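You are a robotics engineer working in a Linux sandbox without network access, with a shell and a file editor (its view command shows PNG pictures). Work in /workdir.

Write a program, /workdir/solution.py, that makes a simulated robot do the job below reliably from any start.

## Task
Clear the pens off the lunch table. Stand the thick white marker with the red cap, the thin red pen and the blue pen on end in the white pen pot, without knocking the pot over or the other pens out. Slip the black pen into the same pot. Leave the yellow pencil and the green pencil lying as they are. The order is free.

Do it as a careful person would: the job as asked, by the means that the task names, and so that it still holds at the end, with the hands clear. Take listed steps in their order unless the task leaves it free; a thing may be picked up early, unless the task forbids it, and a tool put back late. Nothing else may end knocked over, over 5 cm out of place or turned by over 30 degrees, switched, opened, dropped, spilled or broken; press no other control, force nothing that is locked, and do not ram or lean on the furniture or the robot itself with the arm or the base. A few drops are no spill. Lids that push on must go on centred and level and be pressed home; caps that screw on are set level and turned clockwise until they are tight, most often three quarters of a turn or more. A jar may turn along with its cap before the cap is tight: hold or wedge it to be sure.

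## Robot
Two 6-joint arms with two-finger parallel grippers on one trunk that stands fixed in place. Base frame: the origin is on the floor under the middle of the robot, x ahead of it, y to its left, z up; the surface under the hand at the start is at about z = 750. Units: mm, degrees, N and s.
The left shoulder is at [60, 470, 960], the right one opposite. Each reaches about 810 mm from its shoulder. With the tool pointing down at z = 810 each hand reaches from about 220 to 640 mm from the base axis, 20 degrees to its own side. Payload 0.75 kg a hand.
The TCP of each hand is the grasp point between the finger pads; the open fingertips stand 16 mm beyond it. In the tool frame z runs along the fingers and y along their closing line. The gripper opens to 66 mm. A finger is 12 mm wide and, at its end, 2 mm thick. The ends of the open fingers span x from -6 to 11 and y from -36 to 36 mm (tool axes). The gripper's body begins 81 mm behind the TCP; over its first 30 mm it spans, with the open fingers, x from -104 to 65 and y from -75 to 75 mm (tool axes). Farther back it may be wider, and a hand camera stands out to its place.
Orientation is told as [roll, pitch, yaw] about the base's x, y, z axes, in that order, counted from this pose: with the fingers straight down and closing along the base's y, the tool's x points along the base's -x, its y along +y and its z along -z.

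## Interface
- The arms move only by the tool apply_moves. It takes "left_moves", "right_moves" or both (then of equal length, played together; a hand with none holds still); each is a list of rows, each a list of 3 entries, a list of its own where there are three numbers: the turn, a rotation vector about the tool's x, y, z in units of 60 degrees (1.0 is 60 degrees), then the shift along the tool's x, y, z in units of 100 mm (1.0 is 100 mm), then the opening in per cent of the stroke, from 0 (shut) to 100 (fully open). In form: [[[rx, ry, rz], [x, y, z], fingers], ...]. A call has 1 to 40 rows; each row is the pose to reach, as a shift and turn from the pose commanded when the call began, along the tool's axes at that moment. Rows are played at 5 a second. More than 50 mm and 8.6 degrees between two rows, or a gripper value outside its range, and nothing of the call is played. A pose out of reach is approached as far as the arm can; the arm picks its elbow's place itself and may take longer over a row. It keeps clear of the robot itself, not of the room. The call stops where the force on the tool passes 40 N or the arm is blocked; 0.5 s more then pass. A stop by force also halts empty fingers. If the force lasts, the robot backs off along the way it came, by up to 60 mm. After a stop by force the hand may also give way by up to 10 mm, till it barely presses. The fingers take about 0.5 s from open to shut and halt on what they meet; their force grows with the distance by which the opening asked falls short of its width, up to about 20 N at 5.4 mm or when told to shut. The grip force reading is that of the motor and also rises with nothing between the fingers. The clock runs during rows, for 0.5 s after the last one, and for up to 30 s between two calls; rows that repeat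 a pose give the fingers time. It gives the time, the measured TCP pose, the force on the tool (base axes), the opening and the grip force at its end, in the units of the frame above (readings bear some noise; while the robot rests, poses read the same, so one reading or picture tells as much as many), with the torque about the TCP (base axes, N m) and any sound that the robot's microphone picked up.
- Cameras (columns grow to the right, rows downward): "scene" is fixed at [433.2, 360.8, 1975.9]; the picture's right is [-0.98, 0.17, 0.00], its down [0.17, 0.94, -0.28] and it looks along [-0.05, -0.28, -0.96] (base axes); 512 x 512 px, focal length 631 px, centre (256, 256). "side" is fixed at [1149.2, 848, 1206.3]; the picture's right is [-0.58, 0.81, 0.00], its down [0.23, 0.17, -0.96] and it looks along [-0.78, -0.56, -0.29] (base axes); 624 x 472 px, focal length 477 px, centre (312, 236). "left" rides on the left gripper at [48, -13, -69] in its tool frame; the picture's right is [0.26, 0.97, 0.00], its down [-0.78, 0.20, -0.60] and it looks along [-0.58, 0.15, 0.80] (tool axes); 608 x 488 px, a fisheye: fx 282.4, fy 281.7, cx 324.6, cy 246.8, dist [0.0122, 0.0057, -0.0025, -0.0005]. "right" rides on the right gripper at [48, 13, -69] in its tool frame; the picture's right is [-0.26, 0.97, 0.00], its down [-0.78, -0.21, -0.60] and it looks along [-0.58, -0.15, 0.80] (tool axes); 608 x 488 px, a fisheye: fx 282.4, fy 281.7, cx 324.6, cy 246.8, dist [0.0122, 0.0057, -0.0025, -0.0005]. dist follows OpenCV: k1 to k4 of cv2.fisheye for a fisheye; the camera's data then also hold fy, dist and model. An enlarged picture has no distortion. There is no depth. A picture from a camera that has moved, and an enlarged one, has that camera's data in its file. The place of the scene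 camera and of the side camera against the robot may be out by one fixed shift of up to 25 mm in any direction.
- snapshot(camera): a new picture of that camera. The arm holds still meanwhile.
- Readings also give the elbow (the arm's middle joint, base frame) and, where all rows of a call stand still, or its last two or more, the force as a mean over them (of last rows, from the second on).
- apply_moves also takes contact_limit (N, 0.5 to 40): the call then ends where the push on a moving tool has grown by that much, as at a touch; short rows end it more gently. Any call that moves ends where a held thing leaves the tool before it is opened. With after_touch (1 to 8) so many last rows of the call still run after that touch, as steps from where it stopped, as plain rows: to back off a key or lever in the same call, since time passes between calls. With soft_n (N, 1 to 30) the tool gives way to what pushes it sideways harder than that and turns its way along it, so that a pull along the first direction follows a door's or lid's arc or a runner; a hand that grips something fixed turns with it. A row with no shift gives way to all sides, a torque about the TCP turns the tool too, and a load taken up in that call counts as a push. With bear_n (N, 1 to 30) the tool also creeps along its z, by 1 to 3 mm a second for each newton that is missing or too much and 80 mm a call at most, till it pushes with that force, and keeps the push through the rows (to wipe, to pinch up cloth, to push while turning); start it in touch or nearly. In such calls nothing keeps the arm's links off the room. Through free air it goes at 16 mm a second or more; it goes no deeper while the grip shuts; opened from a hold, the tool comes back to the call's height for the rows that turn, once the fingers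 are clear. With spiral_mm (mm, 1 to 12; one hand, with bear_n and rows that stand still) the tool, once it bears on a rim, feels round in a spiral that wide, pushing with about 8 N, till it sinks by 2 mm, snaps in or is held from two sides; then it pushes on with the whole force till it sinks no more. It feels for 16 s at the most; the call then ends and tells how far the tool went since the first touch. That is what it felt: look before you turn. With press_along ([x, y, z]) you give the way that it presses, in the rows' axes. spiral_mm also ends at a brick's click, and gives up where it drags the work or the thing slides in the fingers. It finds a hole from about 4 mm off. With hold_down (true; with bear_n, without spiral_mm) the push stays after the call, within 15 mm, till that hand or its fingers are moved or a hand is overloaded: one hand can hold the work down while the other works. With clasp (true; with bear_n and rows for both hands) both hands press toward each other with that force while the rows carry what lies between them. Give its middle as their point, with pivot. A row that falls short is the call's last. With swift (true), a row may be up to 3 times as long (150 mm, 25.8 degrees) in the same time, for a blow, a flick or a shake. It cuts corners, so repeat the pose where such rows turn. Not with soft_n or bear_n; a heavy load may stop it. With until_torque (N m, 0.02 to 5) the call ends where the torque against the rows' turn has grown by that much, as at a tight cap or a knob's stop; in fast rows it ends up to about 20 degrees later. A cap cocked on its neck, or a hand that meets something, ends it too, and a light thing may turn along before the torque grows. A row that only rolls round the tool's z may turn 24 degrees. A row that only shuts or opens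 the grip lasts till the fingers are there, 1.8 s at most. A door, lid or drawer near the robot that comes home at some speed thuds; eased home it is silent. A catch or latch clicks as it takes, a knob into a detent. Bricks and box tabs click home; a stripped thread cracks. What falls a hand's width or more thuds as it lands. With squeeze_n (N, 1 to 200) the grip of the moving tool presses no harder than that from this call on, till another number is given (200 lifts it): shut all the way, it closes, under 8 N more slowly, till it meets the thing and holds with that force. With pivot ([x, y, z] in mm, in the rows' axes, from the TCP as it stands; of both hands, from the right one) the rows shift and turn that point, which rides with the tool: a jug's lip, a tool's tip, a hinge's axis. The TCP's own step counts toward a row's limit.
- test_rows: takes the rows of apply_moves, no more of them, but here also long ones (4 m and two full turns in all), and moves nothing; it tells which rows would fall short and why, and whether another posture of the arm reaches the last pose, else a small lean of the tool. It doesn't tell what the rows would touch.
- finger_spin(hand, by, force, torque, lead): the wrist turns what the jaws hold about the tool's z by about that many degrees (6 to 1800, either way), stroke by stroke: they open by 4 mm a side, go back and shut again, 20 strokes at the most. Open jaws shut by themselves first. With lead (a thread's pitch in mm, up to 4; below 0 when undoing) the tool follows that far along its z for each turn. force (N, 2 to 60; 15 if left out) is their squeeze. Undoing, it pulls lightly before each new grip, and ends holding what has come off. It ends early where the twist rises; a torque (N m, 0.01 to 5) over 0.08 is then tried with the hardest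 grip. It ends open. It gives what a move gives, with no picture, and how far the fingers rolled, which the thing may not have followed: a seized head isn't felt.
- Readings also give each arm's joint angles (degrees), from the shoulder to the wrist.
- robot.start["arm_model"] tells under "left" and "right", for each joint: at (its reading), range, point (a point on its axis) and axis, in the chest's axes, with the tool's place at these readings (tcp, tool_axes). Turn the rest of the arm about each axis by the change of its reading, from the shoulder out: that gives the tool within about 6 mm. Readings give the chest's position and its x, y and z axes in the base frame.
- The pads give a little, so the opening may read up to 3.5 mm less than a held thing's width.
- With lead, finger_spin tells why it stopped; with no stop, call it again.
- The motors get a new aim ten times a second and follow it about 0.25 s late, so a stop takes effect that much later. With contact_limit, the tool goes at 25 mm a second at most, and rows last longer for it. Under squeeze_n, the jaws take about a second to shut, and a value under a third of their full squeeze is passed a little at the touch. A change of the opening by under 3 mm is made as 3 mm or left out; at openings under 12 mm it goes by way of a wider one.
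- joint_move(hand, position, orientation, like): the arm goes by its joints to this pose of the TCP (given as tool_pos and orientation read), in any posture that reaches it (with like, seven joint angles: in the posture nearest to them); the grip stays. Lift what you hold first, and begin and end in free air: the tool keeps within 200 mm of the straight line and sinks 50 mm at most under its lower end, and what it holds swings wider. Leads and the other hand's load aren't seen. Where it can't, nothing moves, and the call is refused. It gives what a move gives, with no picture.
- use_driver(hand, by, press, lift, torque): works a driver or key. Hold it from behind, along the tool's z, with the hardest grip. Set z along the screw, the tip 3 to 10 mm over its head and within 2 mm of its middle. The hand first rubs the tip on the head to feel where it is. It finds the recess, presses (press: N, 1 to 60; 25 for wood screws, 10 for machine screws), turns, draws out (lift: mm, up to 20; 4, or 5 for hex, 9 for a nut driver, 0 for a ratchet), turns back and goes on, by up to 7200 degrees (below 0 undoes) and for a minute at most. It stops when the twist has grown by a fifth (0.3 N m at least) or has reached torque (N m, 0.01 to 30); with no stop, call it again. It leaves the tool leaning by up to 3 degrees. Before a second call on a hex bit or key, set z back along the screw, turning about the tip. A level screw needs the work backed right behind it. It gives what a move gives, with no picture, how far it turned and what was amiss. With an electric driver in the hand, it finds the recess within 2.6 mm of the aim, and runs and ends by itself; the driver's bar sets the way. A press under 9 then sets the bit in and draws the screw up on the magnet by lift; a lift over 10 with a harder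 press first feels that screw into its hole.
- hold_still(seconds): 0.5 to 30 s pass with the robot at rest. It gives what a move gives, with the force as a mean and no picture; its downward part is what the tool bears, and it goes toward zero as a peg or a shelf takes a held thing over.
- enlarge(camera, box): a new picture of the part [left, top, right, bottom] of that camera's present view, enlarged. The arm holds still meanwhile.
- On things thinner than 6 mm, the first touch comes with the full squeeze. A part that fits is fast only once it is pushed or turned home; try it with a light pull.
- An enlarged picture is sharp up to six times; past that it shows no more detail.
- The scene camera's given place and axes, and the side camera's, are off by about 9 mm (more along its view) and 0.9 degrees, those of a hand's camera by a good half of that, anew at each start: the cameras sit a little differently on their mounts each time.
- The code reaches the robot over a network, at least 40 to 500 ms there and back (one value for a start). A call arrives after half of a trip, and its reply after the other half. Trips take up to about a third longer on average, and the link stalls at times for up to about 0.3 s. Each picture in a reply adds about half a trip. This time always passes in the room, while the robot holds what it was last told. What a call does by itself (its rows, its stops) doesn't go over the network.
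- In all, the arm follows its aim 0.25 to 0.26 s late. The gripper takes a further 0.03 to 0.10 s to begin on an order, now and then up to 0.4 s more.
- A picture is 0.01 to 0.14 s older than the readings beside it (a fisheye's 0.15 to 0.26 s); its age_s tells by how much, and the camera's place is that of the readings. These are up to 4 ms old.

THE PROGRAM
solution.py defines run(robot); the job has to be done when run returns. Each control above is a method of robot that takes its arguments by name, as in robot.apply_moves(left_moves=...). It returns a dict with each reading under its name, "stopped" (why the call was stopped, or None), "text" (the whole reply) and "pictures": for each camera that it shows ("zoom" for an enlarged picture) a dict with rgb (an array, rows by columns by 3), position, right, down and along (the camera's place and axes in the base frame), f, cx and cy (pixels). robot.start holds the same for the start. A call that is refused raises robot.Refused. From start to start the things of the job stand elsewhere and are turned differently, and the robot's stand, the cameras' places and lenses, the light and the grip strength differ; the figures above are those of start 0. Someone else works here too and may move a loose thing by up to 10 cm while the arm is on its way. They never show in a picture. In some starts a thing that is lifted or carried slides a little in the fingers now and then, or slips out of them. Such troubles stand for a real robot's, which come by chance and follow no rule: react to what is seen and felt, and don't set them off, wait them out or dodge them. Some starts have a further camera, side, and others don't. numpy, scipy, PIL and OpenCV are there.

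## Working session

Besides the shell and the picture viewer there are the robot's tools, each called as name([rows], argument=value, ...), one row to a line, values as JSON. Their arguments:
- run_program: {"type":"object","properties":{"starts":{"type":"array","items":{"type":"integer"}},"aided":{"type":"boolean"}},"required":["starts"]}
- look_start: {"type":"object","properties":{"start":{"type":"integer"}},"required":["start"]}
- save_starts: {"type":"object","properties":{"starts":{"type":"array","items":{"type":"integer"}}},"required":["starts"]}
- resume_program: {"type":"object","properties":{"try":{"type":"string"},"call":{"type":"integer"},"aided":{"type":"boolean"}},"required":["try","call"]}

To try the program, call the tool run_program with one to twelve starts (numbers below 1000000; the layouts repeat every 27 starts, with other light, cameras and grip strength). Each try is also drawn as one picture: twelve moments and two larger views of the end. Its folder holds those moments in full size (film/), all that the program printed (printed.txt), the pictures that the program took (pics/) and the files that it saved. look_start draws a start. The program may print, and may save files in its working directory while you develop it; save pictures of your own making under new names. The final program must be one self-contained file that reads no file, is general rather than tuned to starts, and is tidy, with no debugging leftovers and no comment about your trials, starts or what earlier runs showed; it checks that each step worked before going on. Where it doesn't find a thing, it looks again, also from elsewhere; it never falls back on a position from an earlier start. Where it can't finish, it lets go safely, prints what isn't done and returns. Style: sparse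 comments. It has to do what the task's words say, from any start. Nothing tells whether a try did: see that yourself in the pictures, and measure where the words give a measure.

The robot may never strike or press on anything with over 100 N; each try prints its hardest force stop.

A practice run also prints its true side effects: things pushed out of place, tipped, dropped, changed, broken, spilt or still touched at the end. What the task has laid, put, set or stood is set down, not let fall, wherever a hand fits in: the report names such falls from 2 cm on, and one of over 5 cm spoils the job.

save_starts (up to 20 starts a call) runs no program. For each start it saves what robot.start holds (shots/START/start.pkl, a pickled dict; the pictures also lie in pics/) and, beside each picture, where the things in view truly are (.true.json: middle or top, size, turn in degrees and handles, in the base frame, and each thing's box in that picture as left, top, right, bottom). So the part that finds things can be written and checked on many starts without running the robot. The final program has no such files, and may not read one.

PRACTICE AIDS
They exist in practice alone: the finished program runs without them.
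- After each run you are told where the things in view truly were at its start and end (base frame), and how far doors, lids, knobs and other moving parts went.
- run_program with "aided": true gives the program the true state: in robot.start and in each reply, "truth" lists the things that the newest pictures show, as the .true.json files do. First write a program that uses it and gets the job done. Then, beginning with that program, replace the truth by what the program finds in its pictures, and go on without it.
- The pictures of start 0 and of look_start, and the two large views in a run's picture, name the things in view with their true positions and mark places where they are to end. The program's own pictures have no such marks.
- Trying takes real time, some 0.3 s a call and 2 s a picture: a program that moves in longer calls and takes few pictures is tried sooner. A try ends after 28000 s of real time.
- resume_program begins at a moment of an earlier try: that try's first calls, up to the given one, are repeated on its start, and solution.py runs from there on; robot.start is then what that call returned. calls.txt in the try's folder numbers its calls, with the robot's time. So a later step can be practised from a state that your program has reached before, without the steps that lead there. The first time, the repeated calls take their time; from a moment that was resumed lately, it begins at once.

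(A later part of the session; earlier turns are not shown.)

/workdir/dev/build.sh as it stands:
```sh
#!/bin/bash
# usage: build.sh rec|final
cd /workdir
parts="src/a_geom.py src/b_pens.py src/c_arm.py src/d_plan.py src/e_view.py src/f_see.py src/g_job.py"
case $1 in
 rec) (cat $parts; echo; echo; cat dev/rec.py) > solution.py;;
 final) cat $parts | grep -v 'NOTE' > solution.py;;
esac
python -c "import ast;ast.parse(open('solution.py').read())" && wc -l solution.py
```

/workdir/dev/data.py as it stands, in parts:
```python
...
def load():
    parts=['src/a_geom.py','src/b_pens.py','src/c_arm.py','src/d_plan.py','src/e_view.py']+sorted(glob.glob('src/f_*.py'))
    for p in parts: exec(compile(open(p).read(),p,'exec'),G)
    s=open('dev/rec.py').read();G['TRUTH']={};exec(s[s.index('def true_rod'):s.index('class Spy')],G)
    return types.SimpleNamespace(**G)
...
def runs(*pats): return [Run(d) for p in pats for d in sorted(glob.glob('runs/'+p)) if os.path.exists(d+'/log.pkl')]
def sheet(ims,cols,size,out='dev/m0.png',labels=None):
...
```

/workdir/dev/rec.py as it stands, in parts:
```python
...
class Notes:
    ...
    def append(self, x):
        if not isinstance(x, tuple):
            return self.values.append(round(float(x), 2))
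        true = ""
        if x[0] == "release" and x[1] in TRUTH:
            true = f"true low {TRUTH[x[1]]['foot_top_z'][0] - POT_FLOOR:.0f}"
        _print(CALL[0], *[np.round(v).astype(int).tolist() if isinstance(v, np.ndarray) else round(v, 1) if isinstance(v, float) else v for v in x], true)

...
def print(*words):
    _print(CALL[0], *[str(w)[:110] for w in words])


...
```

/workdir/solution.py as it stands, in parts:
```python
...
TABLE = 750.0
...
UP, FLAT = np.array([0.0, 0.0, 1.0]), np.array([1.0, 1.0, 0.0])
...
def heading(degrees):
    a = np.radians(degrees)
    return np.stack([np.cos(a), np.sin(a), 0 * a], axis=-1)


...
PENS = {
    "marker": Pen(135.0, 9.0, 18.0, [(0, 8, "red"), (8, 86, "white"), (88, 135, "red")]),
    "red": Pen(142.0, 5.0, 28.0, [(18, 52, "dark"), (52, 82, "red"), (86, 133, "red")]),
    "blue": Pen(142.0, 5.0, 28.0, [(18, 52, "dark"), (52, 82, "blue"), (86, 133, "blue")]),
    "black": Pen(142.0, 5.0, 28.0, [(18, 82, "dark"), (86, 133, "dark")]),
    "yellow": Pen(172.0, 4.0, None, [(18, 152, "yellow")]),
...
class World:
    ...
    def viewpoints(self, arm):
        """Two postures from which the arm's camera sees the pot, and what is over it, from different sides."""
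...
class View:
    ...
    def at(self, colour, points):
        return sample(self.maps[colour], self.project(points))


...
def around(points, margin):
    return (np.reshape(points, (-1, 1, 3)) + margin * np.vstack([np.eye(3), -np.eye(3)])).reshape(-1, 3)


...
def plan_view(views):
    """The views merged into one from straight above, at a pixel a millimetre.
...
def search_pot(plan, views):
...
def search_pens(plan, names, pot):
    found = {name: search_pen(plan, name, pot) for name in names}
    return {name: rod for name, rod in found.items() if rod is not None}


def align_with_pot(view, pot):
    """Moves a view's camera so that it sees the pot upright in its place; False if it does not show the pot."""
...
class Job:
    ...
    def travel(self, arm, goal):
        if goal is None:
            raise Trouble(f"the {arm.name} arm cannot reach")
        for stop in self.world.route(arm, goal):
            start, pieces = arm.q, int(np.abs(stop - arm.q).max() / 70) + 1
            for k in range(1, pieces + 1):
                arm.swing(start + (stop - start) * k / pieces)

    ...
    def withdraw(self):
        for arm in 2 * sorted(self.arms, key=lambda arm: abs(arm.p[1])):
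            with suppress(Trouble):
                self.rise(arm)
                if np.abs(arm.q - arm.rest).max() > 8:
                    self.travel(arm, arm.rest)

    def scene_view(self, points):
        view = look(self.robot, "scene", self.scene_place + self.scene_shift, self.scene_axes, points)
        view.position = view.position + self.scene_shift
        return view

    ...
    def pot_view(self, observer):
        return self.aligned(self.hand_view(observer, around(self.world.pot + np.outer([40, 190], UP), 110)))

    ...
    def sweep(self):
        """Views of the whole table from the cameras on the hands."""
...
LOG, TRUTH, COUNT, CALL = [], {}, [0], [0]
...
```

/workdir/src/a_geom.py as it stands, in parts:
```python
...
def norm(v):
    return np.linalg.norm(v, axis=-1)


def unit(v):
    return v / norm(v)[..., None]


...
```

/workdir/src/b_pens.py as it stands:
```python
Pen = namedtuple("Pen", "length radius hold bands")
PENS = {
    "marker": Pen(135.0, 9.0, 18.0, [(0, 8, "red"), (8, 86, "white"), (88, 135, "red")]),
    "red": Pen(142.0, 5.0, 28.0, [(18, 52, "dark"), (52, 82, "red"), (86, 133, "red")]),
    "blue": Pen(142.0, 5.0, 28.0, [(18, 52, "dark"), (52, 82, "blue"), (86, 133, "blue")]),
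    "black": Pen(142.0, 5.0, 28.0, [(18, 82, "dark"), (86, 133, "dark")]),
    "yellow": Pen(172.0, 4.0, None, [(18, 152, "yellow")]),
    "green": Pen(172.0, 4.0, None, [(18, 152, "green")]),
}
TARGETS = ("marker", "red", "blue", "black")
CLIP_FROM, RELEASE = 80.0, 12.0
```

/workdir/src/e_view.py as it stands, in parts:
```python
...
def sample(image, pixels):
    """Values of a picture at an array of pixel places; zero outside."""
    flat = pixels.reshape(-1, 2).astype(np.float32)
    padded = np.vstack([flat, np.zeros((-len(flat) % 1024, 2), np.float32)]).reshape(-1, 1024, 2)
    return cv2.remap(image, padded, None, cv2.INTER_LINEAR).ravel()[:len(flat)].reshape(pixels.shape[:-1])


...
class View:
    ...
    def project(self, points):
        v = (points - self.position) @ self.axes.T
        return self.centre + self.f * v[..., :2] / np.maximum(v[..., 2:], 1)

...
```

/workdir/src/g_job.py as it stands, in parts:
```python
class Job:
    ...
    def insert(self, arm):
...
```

View /workdir/dev/m0.png

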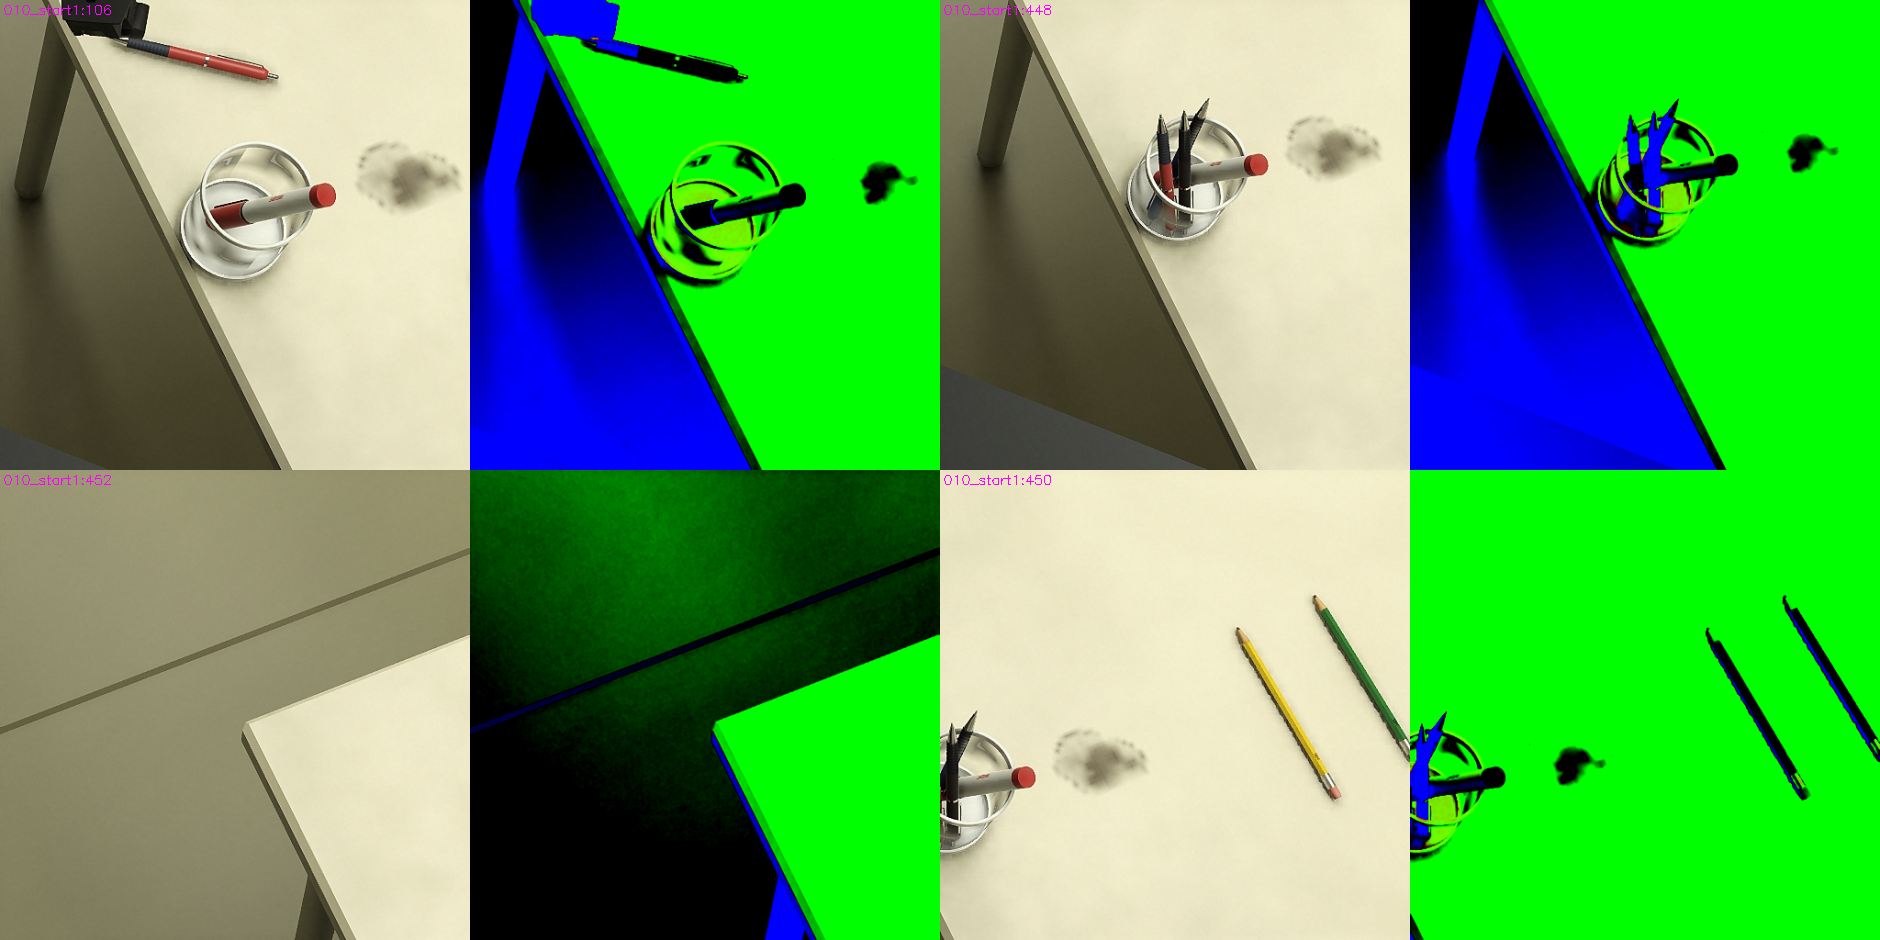

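```bash
cd /workdir && ls shots | tr '\n' ' '; ls shots/0 shots/0/pics; python - <<'E'
import sys;sys.path.insert(0,'dev');from data import *
rows=[]
for d in sorted(glob.glob('shots/*'),key=lambda d:int(d.split('/')[1])):
    st=pickle.load(open(d+'/start.pkl','rb'));rgb=st['pictures']['scene']['rgb'].astype(float)
    T=json.load(open(glob.glob(d+'/pics/*scene.true.json')[0]));T=T if isinstance(T,list) else T['things']
    b=[t for t in T if t['name']=='pen pot']
    if not b: continue
    l,t,r,bt=b[0]['box'];crop=rgb[t:bt,l:r].reshape(-1,3);ring=rgb[max(t-25,0):bt+25,max(l-25,0):r+25].reshape(-1,3)
    ring=ring[ring[:,1]>.8*np.percentile(ring[:,1],95)];tab=np.median(ring,0)
    crop=crop[crop[:,1]>.75*tab[1]]
    if len(crop)<50: continue
    k=crop[:,2]/crop[:,0];fl=np.median(crop[k>np.percentile(k,80)],0)
    rows.append((tab[1],d,tab,fl))
def f(x,top): return -np.log(1-x/top)
def g(x,top): return np.arctanh(x/top)
for _,d,tab,fl in sorted(rows,key=lambda r:r[0]):
    q=lambda h:(lambda a,b:(b[2]/b[0])/(a[2]/a[0]))(h(tab),h(fl))
    print(d[6:],tab,fl,' '.join(f'{q(h):.2f}' for h in (lambda x:x,lambda x:f(x,275),lambda x:f(x,260),lambda x:g(x,262),lambda x:g(x,256))))
E
```

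```text
0 1 10 11 12 13 14 15 16 17 18 19 2 20 21 22 23 24 25 26 27 28 29 3 30 31 32 33 34 35 36 37 38 39 4 5 6 7 8 9 shots/0:
pics
start.pkl

shots/0/pics:
000_left.json
000_left.png
000_left.true.json
000_right.json
000_right.png
000_right.true.json
000_scene.json
000_scene.png
000_scene.true.json
000_side.json
000_side.png
000_side.true.json
8 [197. 177. 127.] [200. 186. 153.] 1.19 1.27 1.28 1.23 1.23
33 [197. 187. 153.] [199. 195. 179.] 1.16 1.27 1.28 1.23 1.23
9 [195. 193. 154.] [196. 199. 177.] 1.14 1.24 1.26 1.21 1.21
35 [195. 193. 159.] [195. 200. 184.] 1.16 1.28 1.30 1.24 1.25
4 [193. 199. 175.] [194. 205. 197.] 1.12 1.23 1.25 1.20 1.21
24 [202. 200. 175.] [201. 205. 197.] 1.13 1.26 1.28 1.22 1.23
13 [205. 203. 176.] [204. 209. 201.] 1.15 1.30 1.33 1.26 1.27
39 [226. 203. 165.] [227. 213. 188.] 1.13 1.24 1.26 1.20 1.21
31 [211. 204. 174.] [215. 214. 199.] 1.12 1.23 1.25 1.20 1.20
19 [215. 205. 173.] [215. 211. 195.] 1.13 1.24 1.27 1.21 1.22
22 [214. 206. 168.] [217. 215. 195.] 1.14 1.27 1.28 1.22 1.23
5 [222. 207. 172.] [223. 214. 195.] 1.13 1.24 1.26 1.21 1.21
20 [221. 207. 172.] [219. 211. 194.] 1.14 1.27 1.30 1.24 1.25
3 [230. 208. 165.] [230. 213. 187.] 1.13 1.24 1.26 1.21 1.21
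16 [220. 208. 170.] [218. 212. 192.] 1.14 1.27 1.30 1.23 1.24
26 [213. 208. 176.] [213. 214. 201.] 1.14 1.28 1.31 1.25 1.26
37 [222. 209. 173.] [223. 215. 196.] 1.13 1.24 1.26 1.21 1.21
7 [230. 210. 166.] [226. 213. 186.] 1.14 1.28 1.31 1.24 1.26
15 [229. 210. 166.] [232. 217. 191.] 1.14 1.23 1.24 1.19 1.20
18 [216. 210. 178.] [210.  209.  194.5] 1.12 1.26 1.29 1.23 1.24
34 [214. 210. 172.] [215. 217. 196.] 1.13 1.26 1.28 1.22 1.23
27 [215. 212. 184.] [211. 213. 203.] 1.12 1.27 1.30 1.23 1.24
23 [234. 216. 181.] [235. 222. 204.] 1.12 1.25 1.27 1.21 1.22
38 [228. 216. 189.] [230. 224. 214.] 1.12 1.26 1.29 1.23 1.24
10 [227. 217. 177.] [228. 224. 201.] 1.13 1.26 1.28 1.22 1.23
29 [238. 218. 176.] [240. 227. 201.] 1.13 1.25 1.26 1.21 1.21
36 [228. 219. 191.] [230. 227. 216.] 1.12 1.27 1.30 1.23 1.25
2 [237. 225. 182.] [240. 234. 208.] 1.13 1.25 1.26 1.21 1.21
0 [238. 229. 196.] [242. 239. 223.] 1.12 1.26 1.29 1.22 1.23
11 [241. 230. 194.] [242. 238. 218.] 1.12 1.27 1.30 1.24 1.25
21 [239. 230. 193.] [241. 238. 218.] 1.12 1.26 1.29 1.23 1.24
1 [238. 233. 201.] [236. 238. 222.] 1.11 1.29 1.34 1.27 1.29
12 [244. 233. 197.] [249. 244. 226.] 1.12 1.27 1.27 1.21 1.19
17 [243. 233. 209.] [250. 245. 237.] 1.10 1.24 1.25 1.20 1.17
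30 [243. 233. 201.] [246. 242. 228.] 1.12 1.29 1.32 1.25 1.25
6 [239. 235. 198.] [239. 242. 223.] 1.13 1.31 1.36 1.28 1.30
14 [255. 235. 190.] [255. 243. 214.] 1.13 1.28 1.32 1.25 1.26
32 [246. 236. 204.] [247. 243. 231.] 1.13 1.33 1.39 1.30 1.33
25 [254. 244. 195.] [255. 252. 220.] 1.12 1.28 1.29 1.23 1.15
28 [255. 255. 248.] [253. 254. 254.] 1.03 1.15 1.34 1.23 1.62
```

```bash
cd /workdir && python - <<'E'
import sys;sys.path.insert(0,'dev');from data import *
ims=[];lab=[]
for s in (28,25):
    st=pickle.load(open(f'shots/{s}/start.pkl','rb'))
    for c in ('scene','left','right'): ims.append(st['pictures'][c]['rgb']);lab.append(f'{s} {c}')
sheet(ims,3,600,labels=lab)
for s in range(40):
    st=pickle.load(open(f'shots/{s}/start.pkl','rb'))
    print(s,*[np.percentile(st['pictures'][c]['rgb'].reshape(-1,3),92,axis=0).astype(int) for c in st['pictures']],end=' | ' if s%2==0 else '\n')
E
```

```text
0 [255 255 233] [246 254 227] [148 143 110] [210 214 186] | 1 [251 245 210] [255 255 226] [223 222 184] [231 229 191]
2 [243 231 188] [255 255 230] [255 255 247] [250 238 199] | 3 [238 214 171] [255 240 196] [229 214 175] [215 206 169]
4 [201 207 180] [247 230 194] [245 230 193] [230 217 181] | 5 [231 214 178] [247 219 178] [252 229 191] [237 219 179]
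6 [251 248 214] [255 255 217] [172 167 124] [255 252 203] | 7 [244 226 185] [246 229 185] [223 189 148] [238 221 178]
8 [206 185 135] [223 210 166] [229 218 174] [207 186 143] | 9 [214 211 170] [233 223 178] [232 221 177] [195 181 137]
10 [238 226 185] [215 204 169] [229 208 171] [226 214 177] | 11 [253 241 204] [235 223 186] [255 248 206] [255 255 220]
12 [246 234 199] [199 203 176] [251 237 194] [255 255 217] | 13 [226 225 199] [237 232 205] [221 224 197] [255 238 197]
14 [255 237 191] [254 245 204] [255 255 221] [235 228 188] | 15 [241 219 176] [246 229 184] [255 226 171] [244 211 165]
16 [234 220 183] [190 188 162] [238 231 192] [233 230 195] | 17 [255 250 224] [246 231 200] [255 254 226] [255 251 216]
18 [237 230 197] [226 215 183] [228 212 178] [221 210 180] | 19 [229 218 185] [255 250 210] [232 220 187] [240 232 197]
20 [242 228 192] [223 206 169] [225 204 165] [218 208 175] | 21 [254 243 204] [253 235 196] [255 255 214] [255 245 202]
22 [231 223 185] [217 213 178] [218 210 178] [245 235 197] | 23 [248 227 191] [202 193 162] [227 208 172] [255 253 219]
24 [212 210 184] [230 214 180] [255 248 210] [223 210 184] | 25 [255 255 208] [255 255 223] [255 255 232] [255 255 221]
26 [237 232 199] [237 221 186] [170 169 145] [219 213 183] | 27 [241 238 210] [235 232 208] [203 177 129] [240 230 197]
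28 [255 255 255] [225 218 191] [255 252 221] [243 235 205] | 29 [241 220 178] [228 224 189] [236 223 183] [255 245 203]
30 [252 241 207] [240 233 195] [234 225 189] [247 235 193] | 31 [222 214 180] [228 220 185] [208 196 164] [213 210 172]
32 [249 238 206] [221 215 189] [233 223 188] [215 207 179] | 33 [201 190 156] [255 247 208] [182 166 124] [254 238 200]
34 [220 215 178] [255 255 225] [213 205 164] [255 250 208] | 35 [203 201 169] [255 249 208] [228 220 188] [244 238 206]
36 [239 230 202] [233 226 197] [238 228 199] [245 234 203] | 37 [227 213 176] [231 220 180] [235 223 186] [230 214 172]
38 [237 223 194] [226 212 182] [220 215 185] [199 193 169] | 39 [228 209 171] [250 232 192] [245 227 187] [233 235 201]
```

View /workdir/dev/m0.png

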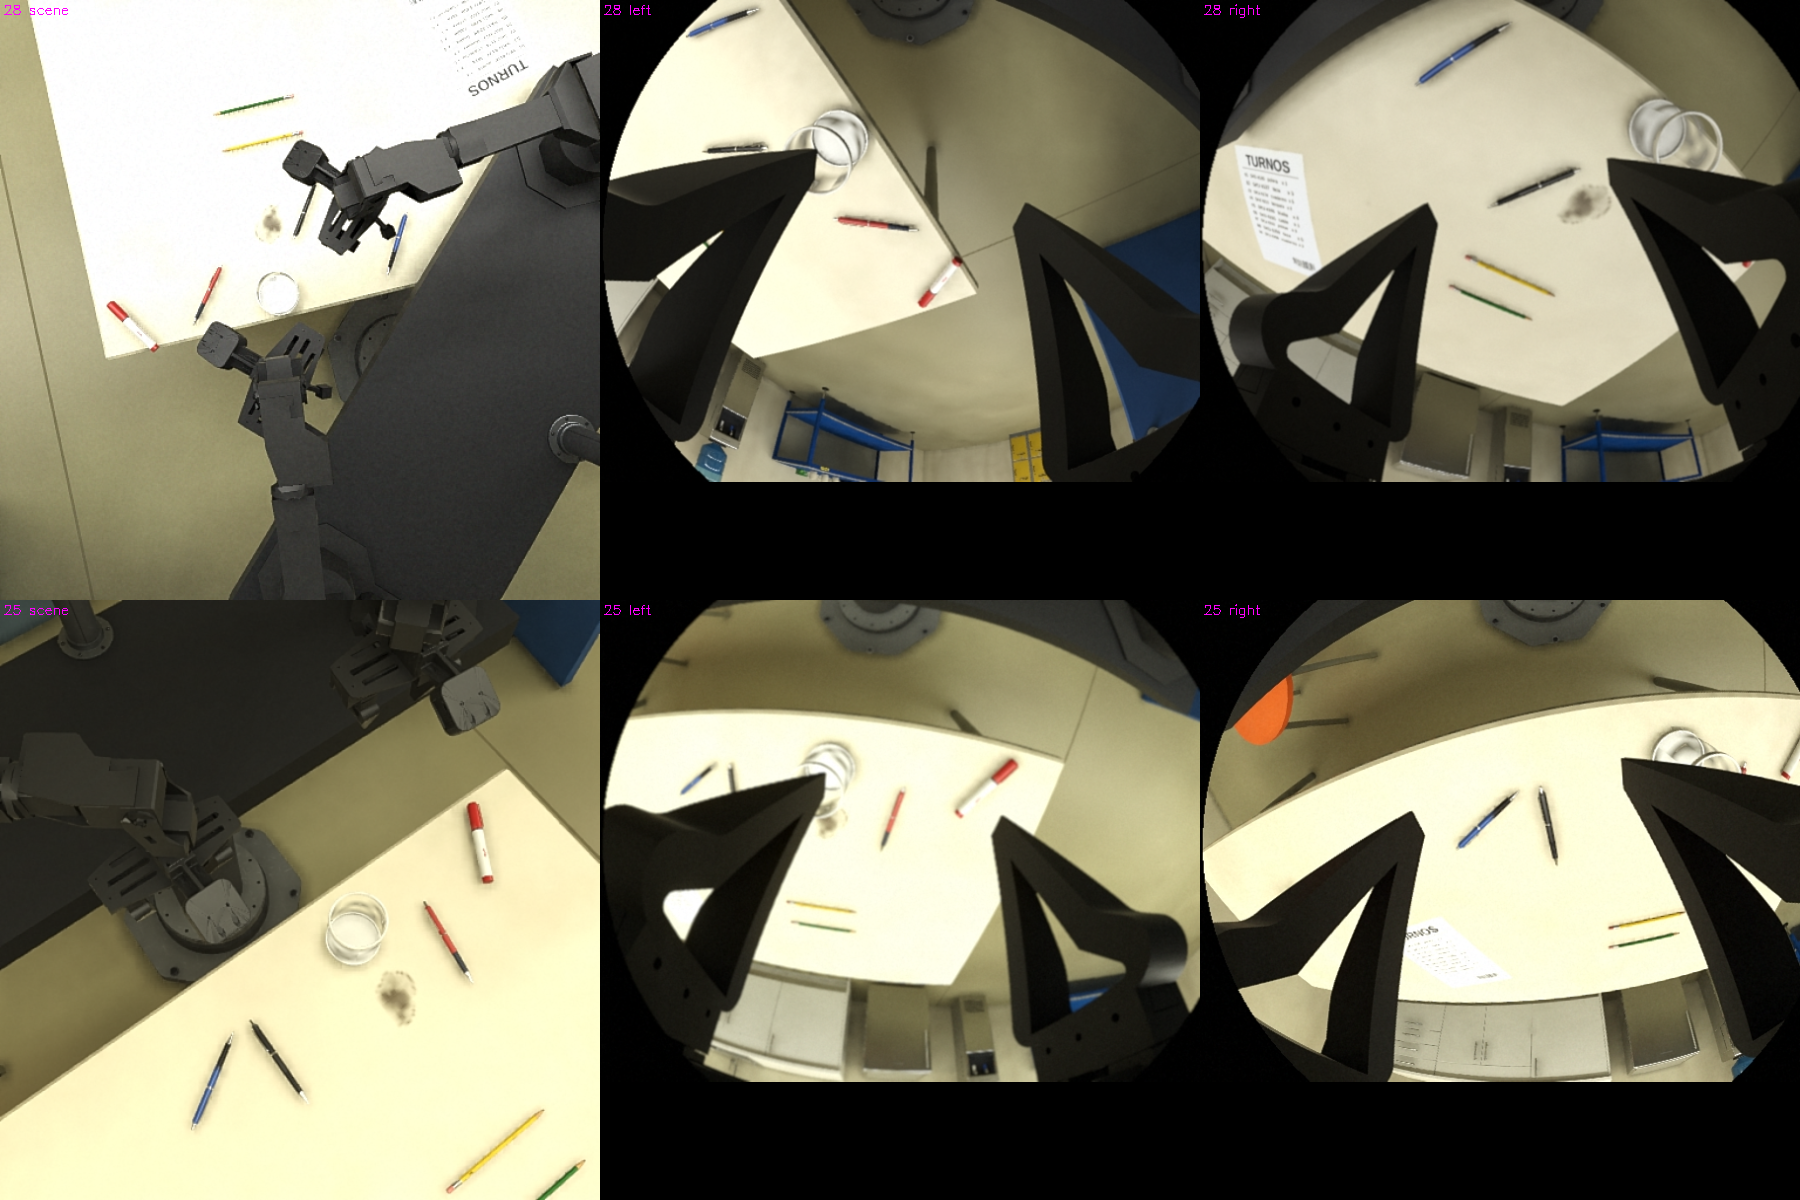

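save_starts(starts=[40,41,42,43,44,45,46,47,48,49,50,51,52,53,54,55,56,57,58,59])

```text
shots/40: start.pkl, pics/000_scene.true.json, pics/000_right.true.json, pics/000_left.true.json, pics/000_side.true.json
shots/41: start.pkl, pics/000_scene.true.json, pics/000_right.true.json, pics/000_left.true.json, pics/000_side.true.json
shots/42: start.pkl, pics/000_scene.true.json, pics/000_right.true.json, pics/000_left.true.json, pics/000_side.true.json
shots/43: start.pkl, pics/000_scene.true.json, pics/000_right.true.json, pics/000_left.true.json, pics/000_side.true.json
shots/44: start.pkl, pics/000_scene.true.json, pics/000_right.true.json, pics/000_left.true.json, pics/000_side.true.json
shots/45: start.pkl, pics/000_scene.true.json, pics/000_right.true.json, pics/000_left.true.json, pics/000_side.true.json
shots/46: start.pkl, pics/000_scene.true.json, pics/000_right.true.json, pics/000_left.true.json, pics/000_side.true.json
shots/47: start.pkl, pics/000_scene.true.json, pics/000_right.true.json, pics/000_left.true.json, pics/000_side.true.json
shots/48: start.pkl, pics/000_scene.true.json, pics/000_right.true.json, pics/000_left.true.json, pics/000_side.true.json
shots/49: start.pkl, pics/000_scene.true.json, pics/000_right.true.json, pics/000_left.true.json, pics/000_side.true.json
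shots/50: start.pkl, pics/000_scene.true.json, pics/000_right.true.json, pics/000_left.true.json, pics/000_side.true.json
shots/51: start.pkl, pics/000_scene.true.json, pics/000_right.true.json, pics/000_left.true.json, pics/000_side.true.json
shots/52: start.pkl, pics/000_scene.true.json, pics/000_right.true.json, pics/000_left.true.json, pics/000_side.true.json
shots/53: start.pkl, pics/000_scene.true.json, pics/000_right.true.json, pics/000_left.true.json, pics/000_side.true.json
shots/54: start.pkl, pics/000_scene.true.json, pics/000_right.true.json, pics/000_left.true.json, pics/000_side.true.json
shots/55: start.pkl, pics/000_scene.true.json, pics/000_right.true.json, pics/000_left.true.json, pics/000_side.true.json
shots/56: start.pkl, pics/000_scene.true.json, pics/000_right.true.json, pics/000_left.true.json, pics/000_side.true.json
shots/57: start.pkl, pics/000_scene.true.json, pics/000_right.true.json, pics/000_left.true.json, pics/000_side.true.json
shots/58: start.pkl, pics/000_scene.true.json, pics/000_right.true.json, pics/000_left.true.json, pics/000_side.true.json
shots/59: start.pkl, pics/000_scene.true.json, pics/000_right.true.json, pics/000_left.true.json, pics/000_side.true.json
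```

save_starts(starts=[60,61,62,63,64,65,66,67,68,69,70,71,72,73,74,75,76,77,78,79])

```text
shots/60: start.pkl, pics/000_scene.true.json, pics/000_right.true.json, pics/000_left.true.json, pics/000_side.true.json
shots/61: start.pkl, pics/000_scene.true.json, pics/000_right.true.json, pics/000_left.true.json, pics/000_side.true.json
shots/62: start.pkl, pics/000_scene.true.json, pics/000_right.true.json, pics/000_left.true.json, pics/000_side.true.json
shots/63: start.pkl, pics/000_scene.true.json, pics/000_right.true.json, pics/000_left.true.json, pics/000_side.true.json
shots/64: start.pkl, pics/000_scene.true.json, pics/000_right.true.json, pics/000_left.true.json, pics/000_side.true.json
shots/65: start.pkl, pics/000_scene.true.json, pics/000_right.true.json, pics/000_left.true.json, pics/000_side.true.json
shots/66: start.pkl, pics/000_scene.true.json, pics/000_right.true.json, pics/000_left.true.json, pics/000_side.true.json
shots/67: start.pkl, pics/000_scene.true.json, pics/000_right.true.json, pics/000_left.true.json, pics/000_side.true.json
shots/68: start.pkl, pics/000_scene.true.json, pics/000_right.true.json, pics/000_left.true.json, pics/000_side.true.json
shots/69: start.pkl, pics/000_scene.true.json, pics/000_right.true.json, pics/000_left.true.json, pics/000_side.true.json
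shots/70: start.pkl, pics/000_scene.true.json, pics/000_right.true.json, pics/000_left.true.json, pics/000_side.true.json
shots/71: start.pkl, pics/000_scene.true.json, pics/000_right.true.json, pics/000_left.true.json, pics/000_side.true.json
shots/72: start.pkl, pics/000_scene.true.json, pics/000_right.true.json, pics/000_left.true.json, pics/000_side.true.json
shots/73: start.pkl, pics/000_scene.true.json, pics/000_right.true.json, pics/000_left.true.json, pics/000_side.true.json
shots/74: start.pkl, pics/000_scene.true.json, pics/000_right.true.json, pics/000_left.true.json, pics/000_side.true.json
shots/75: start.pkl, pics/000_scene.true.json, pics/000_right.true.json, pics/000_left.true.json, pics/000_side.true.json
shots/76: start.pkl, pics/000_scene.true.json, pics/000_right.true.json, pics/000_left.true.json, pics/000_side.true.json
shots/77: start.pkl, pics/000_scene.true.json, pics/000_right.true.json, pics/000_left.true.json, pics/000_side.true.json
shots/78: start.pkl, pics/000_scene.true.json, pics/000_right.true.json, pics/000_left.true.json, pics/000_side.true.json
shots/79: start.pkl, pics/000_scene.true.json, pics/000_right.true.json, pics/000_left.true.json, pics/000_side.true.json
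```

```bash
cd /workdir && python - <<'E'
import pickle,numpy as np
o=[]
for s in range(80):
    st=pickle.load(open(f'shots/{s}/start.pkl','rb'))
    p=np.percentile(st['pictures']['scene']['rgb'].reshape(-1,3),92,axis=0).astype(int)
    o.append((p[2],s,p.tolist()))
o.sort();print(o[-14:]);print(o[:6])
E
```

```text
[(np.int64(209), 68, [253, 240, 209]), (np.int64(210), 1, [251, 245, 210]), (np.int64(210), 27, [241, 238, 210]), (np.int64(214), 6, [251, 248, 214]), (np.int64(214), 56, [255, 252, 214]), (np.int64(215), 70, [255, 255, 215]), (np.int64(219), 50, [254, 253, 219]), (np.int64(222), 55, [252, 253, 222]), (np.int64(224), 17, [255, 250, 224]), (np.int64(228), 47, [255, 255, 228]), (np.int64(233), 0, [255, 255, 233]), (np.int64(234), 63, [255, 255, 234]), (np.int64(242), 79, [255, 255, 242]), (np.int64(255), 28, [255, 255, 255])]
[(np.int64(135), 8, [206, 185, 135]), (np.int64(154), 71, [206, 190, 154]), (np.int64(156), 33, [201, 190, 156]), (np.int64(160), 75, [212, 199, 160]), (np.int64(169), 35, [203, 201, 169]), (np.int64(170), 9, [214, 211, 170])]
```

```bash
cd /workdir && dev/build.sh rec && cat >> solution.py <<'E'


def _run(robot):
    job = Job(robot); w = job.world
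    job.withdraw()
    corners = 220 * heading(np.arange(0, 360, 45.0))
    tiles = [job.scene_view([x, y, TABLE] + corners) for x, y in product((380, 660), (-280, 50, 380))]
    plan = plan_view(tiles)
    search_pot(plan, tiles)
    w.pot = np.array([*TRUTH["pot"]["centre"][:2], TABLE]); w.room = lambda p: plan.at("room", p)
    w.lying = search_pens(plan, list(PENS), w.pot)
    align_with_pot(job.scene_view(around(w.pot + 80 * UP, 110)), w.pot)
    for arm in job.arms:
        for q in w.viewpoints(arm):
            with suppress(Trouble):
                job.travel(arm, q); job.pot_view(arm)
        job.withdraw()
    for view in job.sweep():
        plan = plan_view([view]); search_pot(plan, [view]); search_pens(plan, list(PENS), w.pot)
E
```

```text
1199 solution.py
```

run_program(starts=[28,79,63,47,55,8], aided=true)

```text
start 28: the program ran to its end; ended at 70 s after 64 calls; force stops 0; side effects: none; picture: runs/013_start28/film.png
truly, at the start (base frame, mm): marker pen middle [624.0, 262.0, 759.0], turned -12.0 degrees; pot of pens top [402.0, 53.0, 754.0], turned 161.0 degrees; pen middle [530.0, 129.0, 755.0], turned 97.0 degrees; pen middle [252.0, -163.0, 755.0], turned 104.0 degrees; pen middle [449.0, -129.0, 755.0], turned -80.0 degrees; pen pot middle [402.0, 53.0, 799.0], turned 161.0 degrees; pencil middle [600.0, -204.0, 754.0], turned 45.0 degrees; pencil middle [656.0, -260.0, 754.0], turned 45.0 degrees
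truly, at the end (base frame, mm): marker pen middle [624.0, 262.0, 759.0], turned -12.0 degrees; pot of pens top [402.0, 53.0, 754.0], turned 161.0 degrees; pen middle [530.0, 129.0, 755.0], turned 97.0 degrees; pen middle [252.0, -163.0, 755.0], turned 104.0 degrees; pen middle [449.0, -129.0, 755.0], turned -80.0 degrees; pen pot middle [402.0, 53.0, 799.0], turned 161.0 degrees; shift list middle [353.0, -636.0, 750.0], its own corners [[429.0, -802.0, 750.0], [535.0, -620.0, 750.0], [277.0, -471.0, 751.0], [172.0, -653.0, 750.0]], 100% lying open; paper cup middle [-35.0, -672.0, 806.0], turned 45.0 degrees
calls 64 pictures 17 t [69.5]

start 79: the program ran to its end; ended at 68 s after 63 calls; force stops 0; side effects: none; picture: runs/013_start79/film.png
truly, at the start (base frame, mm): marker pen middle [431.0, 316.0, 759.0], turned 150.0 degrees; pot of pens top [437.0, 57.0, 754.0], turned -170.0 degrees; pen middle [524.0, 168.0, 755.0], turned -10.0 degrees; pen middle [484.0, -224.0, 755.0], turned 122.0 degrees; pen middle [516.0, -138.0, 755.0], turned 0.0 degrees; pen pot middle [437.0, 57.0, 799.0], turned -170.0 degrees
truly, at the end (base frame, mm): marker pen middle [431.0, 316.0, 759.0], turned 150.0 degrees; pot of pens top [437.0, 57.0, 754.0], turned -170.0 degrees; pen middle [524.0, 168.0, 755.0], turned -10.0 degrees; pen middle [484.0, -224.0, 755.0], turned 122.0 degrees; pen middle [516.0, -138.0, 755.0], turned 0.0 degrees; pen pot middle [437.0, 57.0, 799.0], turned -170.0 degrees
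calls 63 pictures 17 t [68.1]

start 63: the program ran to its end; ended at 65 s after 63 calls; force stops 0; side effects: none; picture: runs/013_start63/film.png
truly, at the start (base frame, mm): marker pen middle [363.0, 311.0, 759.0], turned -93.0 degrees; pot of pens top [396.0, 136.0, 754.0], turned -115.0 degrees; pen middle [579.0, 227.0, 755.0], turned -96.0 degrees; pen middle [426.0, -170.0, 755.0], turned 94.0 degrees; pen middle [548.0, -60.0, 755.0], turned 79.0 degrees; pen pot middle [396.0, 136.0, 799.0], turned -115.0 degrees
truly, at the end (base frame, mm): marker pen middle [363.0, 311.0, 759.0], turned -93.0 degrees; pot of pens top [396.0, 136.0, 754.0], turned -115.0 degrees; pen middle [579.0, 227.0, 755.0], turned -96.0 degrees; pen middle [426.0, -170.0, 755.0], turned 94.0 degrees; pen middle [548.0, -60.0, 755.0], turned 79.0 degrees; pen pot middle [396.0, 136.0, 799.0], turned -115.0 degrees; paper cup middle [550.0, -700.0, 806.0], turned 90.0 degrees
calls 63 pictures 17 t [65.1]

start 47: the program ran to its end; ended at 92 s after 63 calls; force stops 0; side effects: none; picture: runs/013_start47/film.png
truly, at the start (base frame, mm): marker pen middle [418.0, 270.0, 759.0], turned 176.0 degrees; pot of pens top [457.0, 149.0, 754.0], turned -70.0 degrees; pen middle [604.0, 164.0, 755.0], turned -35.0 degrees; pen middle [544.0, -270.0, 755.0], turned 25.0 degrees; pen middle [549.0, -11.0, 755.0], turned 108.0 degrees; pen pot middle [457.0, 149.0, 799.0], turned -70.0 degrees
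truly, at the end (base frame, mm): marker pen middle [418.0, 270.0, 759.0], turned 176.0 degrees; pot of pens top [457.0, 149.0, 754.0], turned -70.0 degrees; pen middle [604.0, 164.0, 755.0], turned -35.0 degrees; pen middle [544.0, -270.0, 755.0], turned 25.0 degrees; pen middle [549.0, -11.0, 755.0], turned 108.0 degrees; pen pot middle [457.0, 149.0, 799.0], turned -70.0 degrees; paper cup middle [550.0, -700.0, 806.0], turned 90.0 degrees
calls 63 pictures 17 t [91.8]

start 55: the program ran to its end; ended at 67 s after 64 calls; force stops 0; side effects: none; picture: runs/013_start55/film.png
truly, at the start (base frame, mm): marker pen middle [624.0, 262.0, 759.0], turned -12.0 degrees; pot of pens top [402.0, 53.0, 754.0], turned 161.0 degrees; pen middle [530.0, 129.0, 755.0], turned 97.0 degrees; pen middle [252.0, -163.0, 755.0], turned 104.0 degrees; pen middle [449.0, -129.0, 755.0], turned -79.0 degrees; pen pot middle [402.0, 53.0, 799.0], turned 161.0 degrees
truly, at the end (base frame, mm): marker pen middle [624.0, 262.0, 759.0], turned -12.0 degrees; pot of pens top [402.0, 53.0, 754.0], turned 161.0 degrees; pen middle [530.0, 129.0, 755.0], turned 97.0 degrees; pen middle [252.0, -163.0, 755.0], turned 104.0 degrees; pen middle [449.0, -129.0, 755.0], turned -79.0 degrees; pen pot middle [402.0, 53.0, 799.0], turned 161.0 degrees; shift list middle [354.0, -636.0, 750.0], its own corners [[430.0, -802.0, 750.0], [535.0, -620.0, 750.0], [277.0, -471.0, 751.0], [172.0, -653.0, 750.0]], 100% lying open; paper cup middle [-35.0, -672.0, 806.0], turned 45.0 degrees
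calls 64 pictures 17 t [67.4]

start 8: the program ran to its end; ended at 67 s after 64 calls; force stops 0; side effects: none; picture: runs/013_start8/film.png
truly, at the start (base frame, mm): marker pen middle [615.0, 272.0, 759.0], turned 84.0 degrees; pot of pens top [530.0, 2.0, 754.0], turned 4.0 degrees; pen middle [625.0, 132.0, 755.0], turned -16.0 degrees; pen middle [664.0, -233.0, 755.0], turned 175.0 degrees; pen middle [525.0, -205.0, 755.0], turned 131.0 degrees; pen pot middle [530.0, 2.0, 799.0], turned 4.0 degrees
truly, at the end (base frame, mm): marker pen middle [615.0, 272.0, 759.0], turned 84.0 degrees; pot of pens top [530.0, 2.0, 754.0], turned 4.0 degrees; pen middle [625.0, 132.0, 755.0], turned -16.0 degrees; pen middle [664.0, -233.0, 755.0], turned 175.0 degrees; pen middle [525.0, -205.0, 755.0], turned 131.0 degrees; pen pot middle [530.0, 2.0, 799.0], turned 4.0 degrees
calls 64 pictures 17 t [67.1]
```

```bash
cd /workdir && python - <<'E'
import sys;sys.path.insert(0,'dev');from data import *
ims=[];lab=[]
for r in runs('013*'):
    print(r.name,'pot',[e['scores'] for e in r.of('search_pot')],'align',[e['scores'][0] for e in r.of('align_with_pot')]);print('   ',[[round(s,2) for s in e['scores']] for e in r.of('search_pens')][:1])
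    for e in r.of('align_with_pot')[:2]+r.of('align_with_pot')[3:4]:
        v=r.view(e['arguments'][0],True);pot=np.array(e['arguments'][1])
        c=v.project(pot+[0,0,50]).astype(int);w=int(v.f*105/np.linalg.norm(pot-v.position));im=np.pad(v.rgb,((w,w),(w,w),(0,0)))[max(c[1],0):c[1]+2*w,max(c[0],0):c[0]+2*w]
        ims.append(im);lab.append(f"{r.name[4:]} {v.camera} {e['scores']}")
sheet(ims,6,315,labels=lab)
E
```

```text
013_start28 pot [[0.5], [0.2], [0.08], [0.54], [0.2], [], [0.23]] align [0.26, 0.66, 0.67, 0.44, 0.54]
    [[0.74, 0.94, 0.85, 0.87, 0.97, 0.9]]
013_start47 pot [[0.67], [0.15], [], [0.4], [0.16], [0.19], [0.3]] align [0.82, 0.8, 0.78, 0.81, 0.77]
    [[0.79, 0.93, 0.92, 0.88, 0.91]]
013_start55 pot [[0.64], [0.27], [0.07], [0.47], [0.24], [], [0.19]] align [0.62, 0.56, 0.59, 0.41, 0.52]
    [[0.82, 0.89, 0.66, 0.77]]
013_start63 pot [[0.48], [0.07], [], [0.49], [0.13], [0.12], [0.26]] align [0.57, 0.58, 0.6, 0.54, 0.6]
    [[0.8, 0.93, 0.88, 0.94, 0.97, 0.91]]
013_start79 pot [[0.56], [0.06], [], [0.32], [0.15], [0.25], [0.24]] align [0.69, 0.63, 0.57, 0.59, 0.56]
    [[0.78, 0.88, 0.8, 0.88, 0.91, 0.82]]
013_start8 pot [[0.86], [0.07], [0.11], [0.66], [0.19], [0.25], [0.41]] align [0.95, 0.99, 0.89, 1.02, 0.81]
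    [[0.83, 0.95, 0.84, 0.87, 0.94, 0.68]]
```

View /workdir/dev/m0.png

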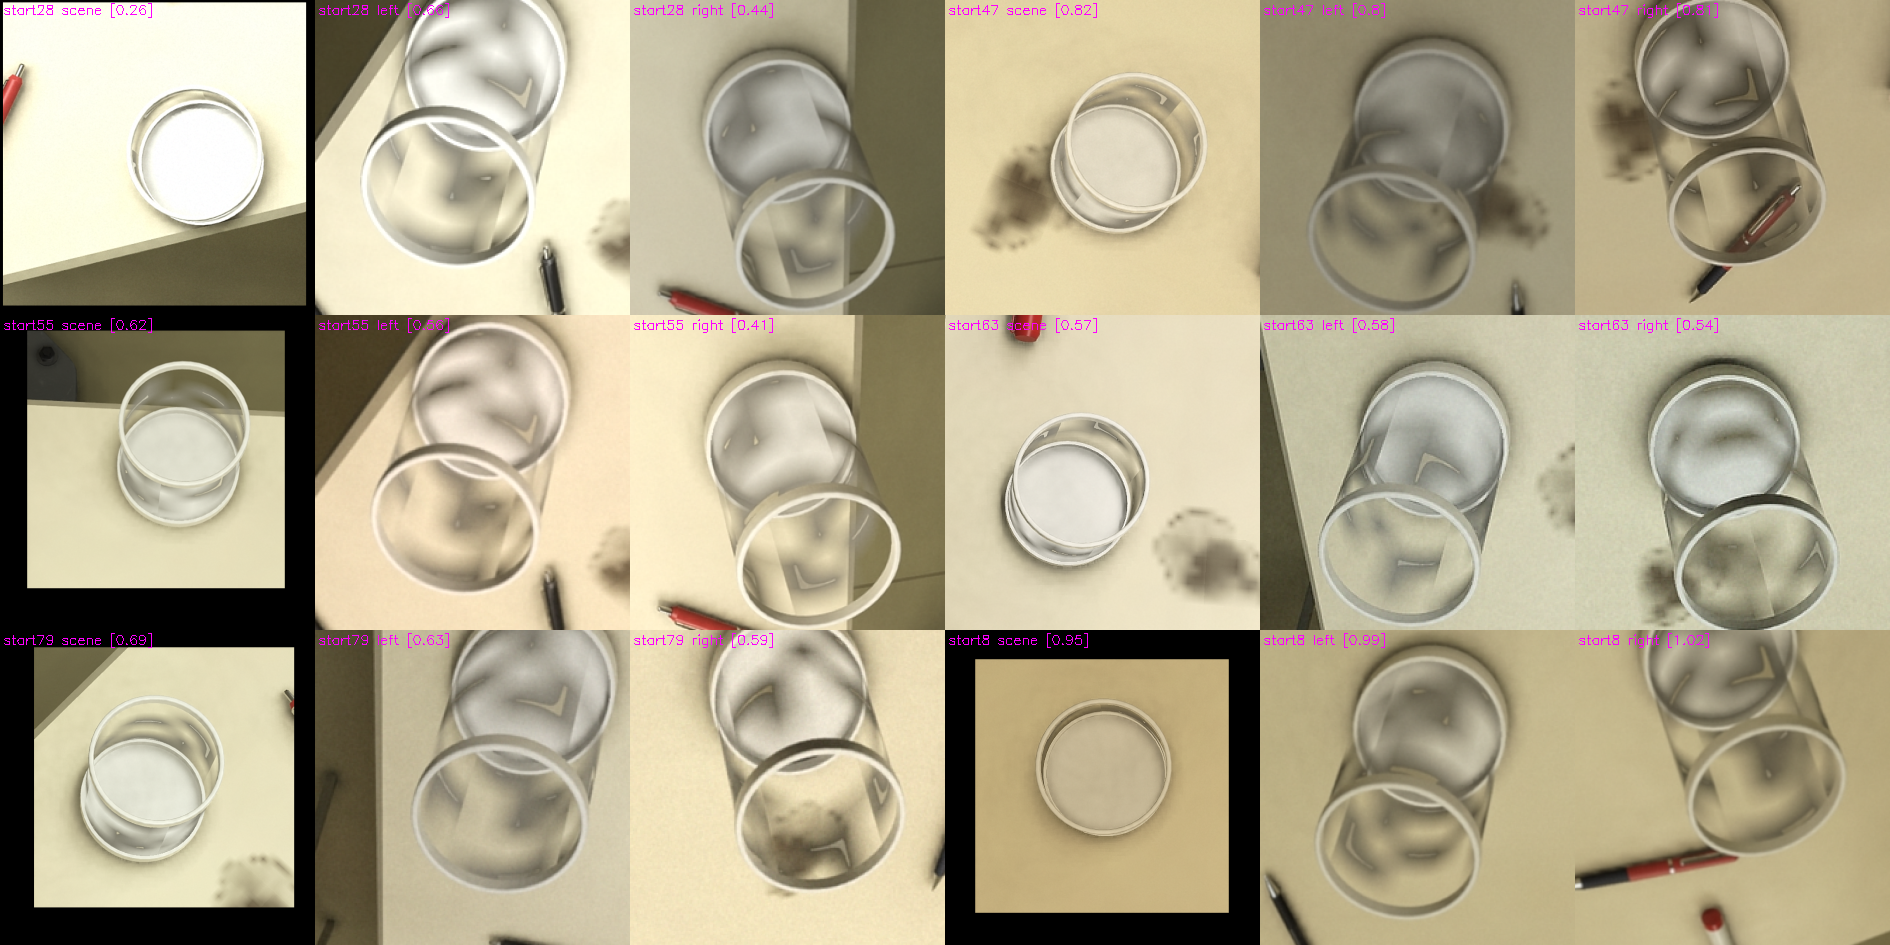

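```bash
cd /workdir && python - <<'E'
import sys;sys.path.insert(0,'dev');from data import *
# profile of the blue-channel ridge over radius and height in aligned views
acc={}
for r in runs('013*'):
    for e in r.of('align_with_pot'):
        v=r.view(e['arguments'][0],True);pot=np.array(e['arguments'][1]);S.align_with_pot(v,pot)
        B=np.log(cv2.GaussianBlur(v.rgb[...,2].astype(np.float32),(0,0),.8)+8)
        rad=S.heading(np.arange(0,360,5.));sight=S.unit(pot-v.position)
        out=S.unit(np.cross(np.cross(rad,S.UP),sight));out*=np.sign((out*rad).sum(-1,keepdims=True))
        for z in list(range(0,13,2))+list(range(90,103,2)):
            for R in (35,36.5,38,39.5,41):
                for d in (2.5,3.5,4.5):
                    p=pot+R*rad+[0,0,z];f=lambda q:S.sample(B,v.project(q))
                    acc.setdefault((d,z,R),[]).append(np.clip((f(p)-np.maximum(f(p+d*out),f(p-d*out)))/.08,0,1).mean())
for d in (2.5,3.5,4.5):
    print('d',d)
    for z in list(range(0,13,2))+list(range(90,103,2)): print(z,[round(float(np.mean(acc[d,z,R])),2) for R in (35,36.5,38,39.5,41)])
E
```

```text
d 2.5
0 [0.15, 0.26, 0.23, 0.2, 0.19]
2 [0.07, 0.21, 0.31, 0.25, 0.3]
4 [0.05, 0.08, 0.32, 0.44, 0.4]
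6 [0.06, 0.03, 0.19, 0.74, 0.35]
8 [0.05, 0.07, 0.26, 0.67, 0.37]
10 [0.09, 0.2, 0.28, 0.34, 0.41]
12 [0.18, 0.22, 0.21, 0.21, 0.3]
90 [0.27, 0.14, 0.15, 0.25, 0.19]
92 [0.22, 0.24, 0.22, 0.29, 0.21]
94 [0.04, 0.21, 0.43, 0.48, 0.36]
96 [0.01, 0.03, 0.68, 0.84, 0.06]
98 [0.06, 0.24, 0.55, 0.57, 0.17]
100 [0.27, 0.28, 0.29, 0.33, 0.3]
102 [0.18, 0.19, 0.22, 0.18, 0.22]
d 3.5
0 [0.16, 0.27, 0.28, 0.23, 0.2]
2 [0.09, 0.21, 0.31, 0.3, 0.31]
4 [0.07, 0.08, 0.33, 0.49, 0.41]
6 [0.04, 0.05, 0.25, 0.71, 0.46]
8 [0.07, 0.09, 0.29, 0.64, 0.41]
10 [0.13, 0.2, 0.3, 0.37, 0.4]
12 [0.21, 0.24, 0.22, 0.25, 0.31]
90 [0.3, 0.17, 0.2, 0.26, 0.24]
92 [0.22, 0.28, 0.29, 0.32, 0.26]
94 [0.07, 0.27, 0.49, 0.54, 0.4]
96 [0.02, 0.13, 0.74, 0.85, 0.18]
98 [0.05, 0.31, 0.67, 0.64, 0.21]
100 [0.28, 0.31, 0.38, 0.41, 0.31]
102 [0.24, 0.24, 0.25, 0.24, 0.25]
d 4.5
0 [0.18, 0.26, 0.25, 0.22, 0.19]
2 [0.1, 0.19, 0.29, 0.31, 0.28]
4 [0.06, 0.11, 0.31, 0.43, 0.41]
6 [0.05, 0.09, 0.25, 0.64, 0.41]
8 [0.05, 0.11, 0.3, 0.58, 0.37]
10 [0.09, 0.19, 0.32, 0.35, 0.39]
12 [0.2, 0.22, 0.25, 0.27, 0.29]
90 [0.28, 0.17, 0.21, 0.27, 0.23]
92 [0.22, 0.24, 0.3, 0.34, 0.28]
94 [0.1, 0.3, 0.46, 0.54, 0.42]
96 [0.07, 0.18, 0.73, 0.8, 0.22]
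98 [0.07, 0.39, 0.67, 0.66, 0.21]
100 [0.27, 0.32, 0.44, 0.45, 0.32]
102 [0.25, 0.24, 0.29, 0.29, 0.26]
```

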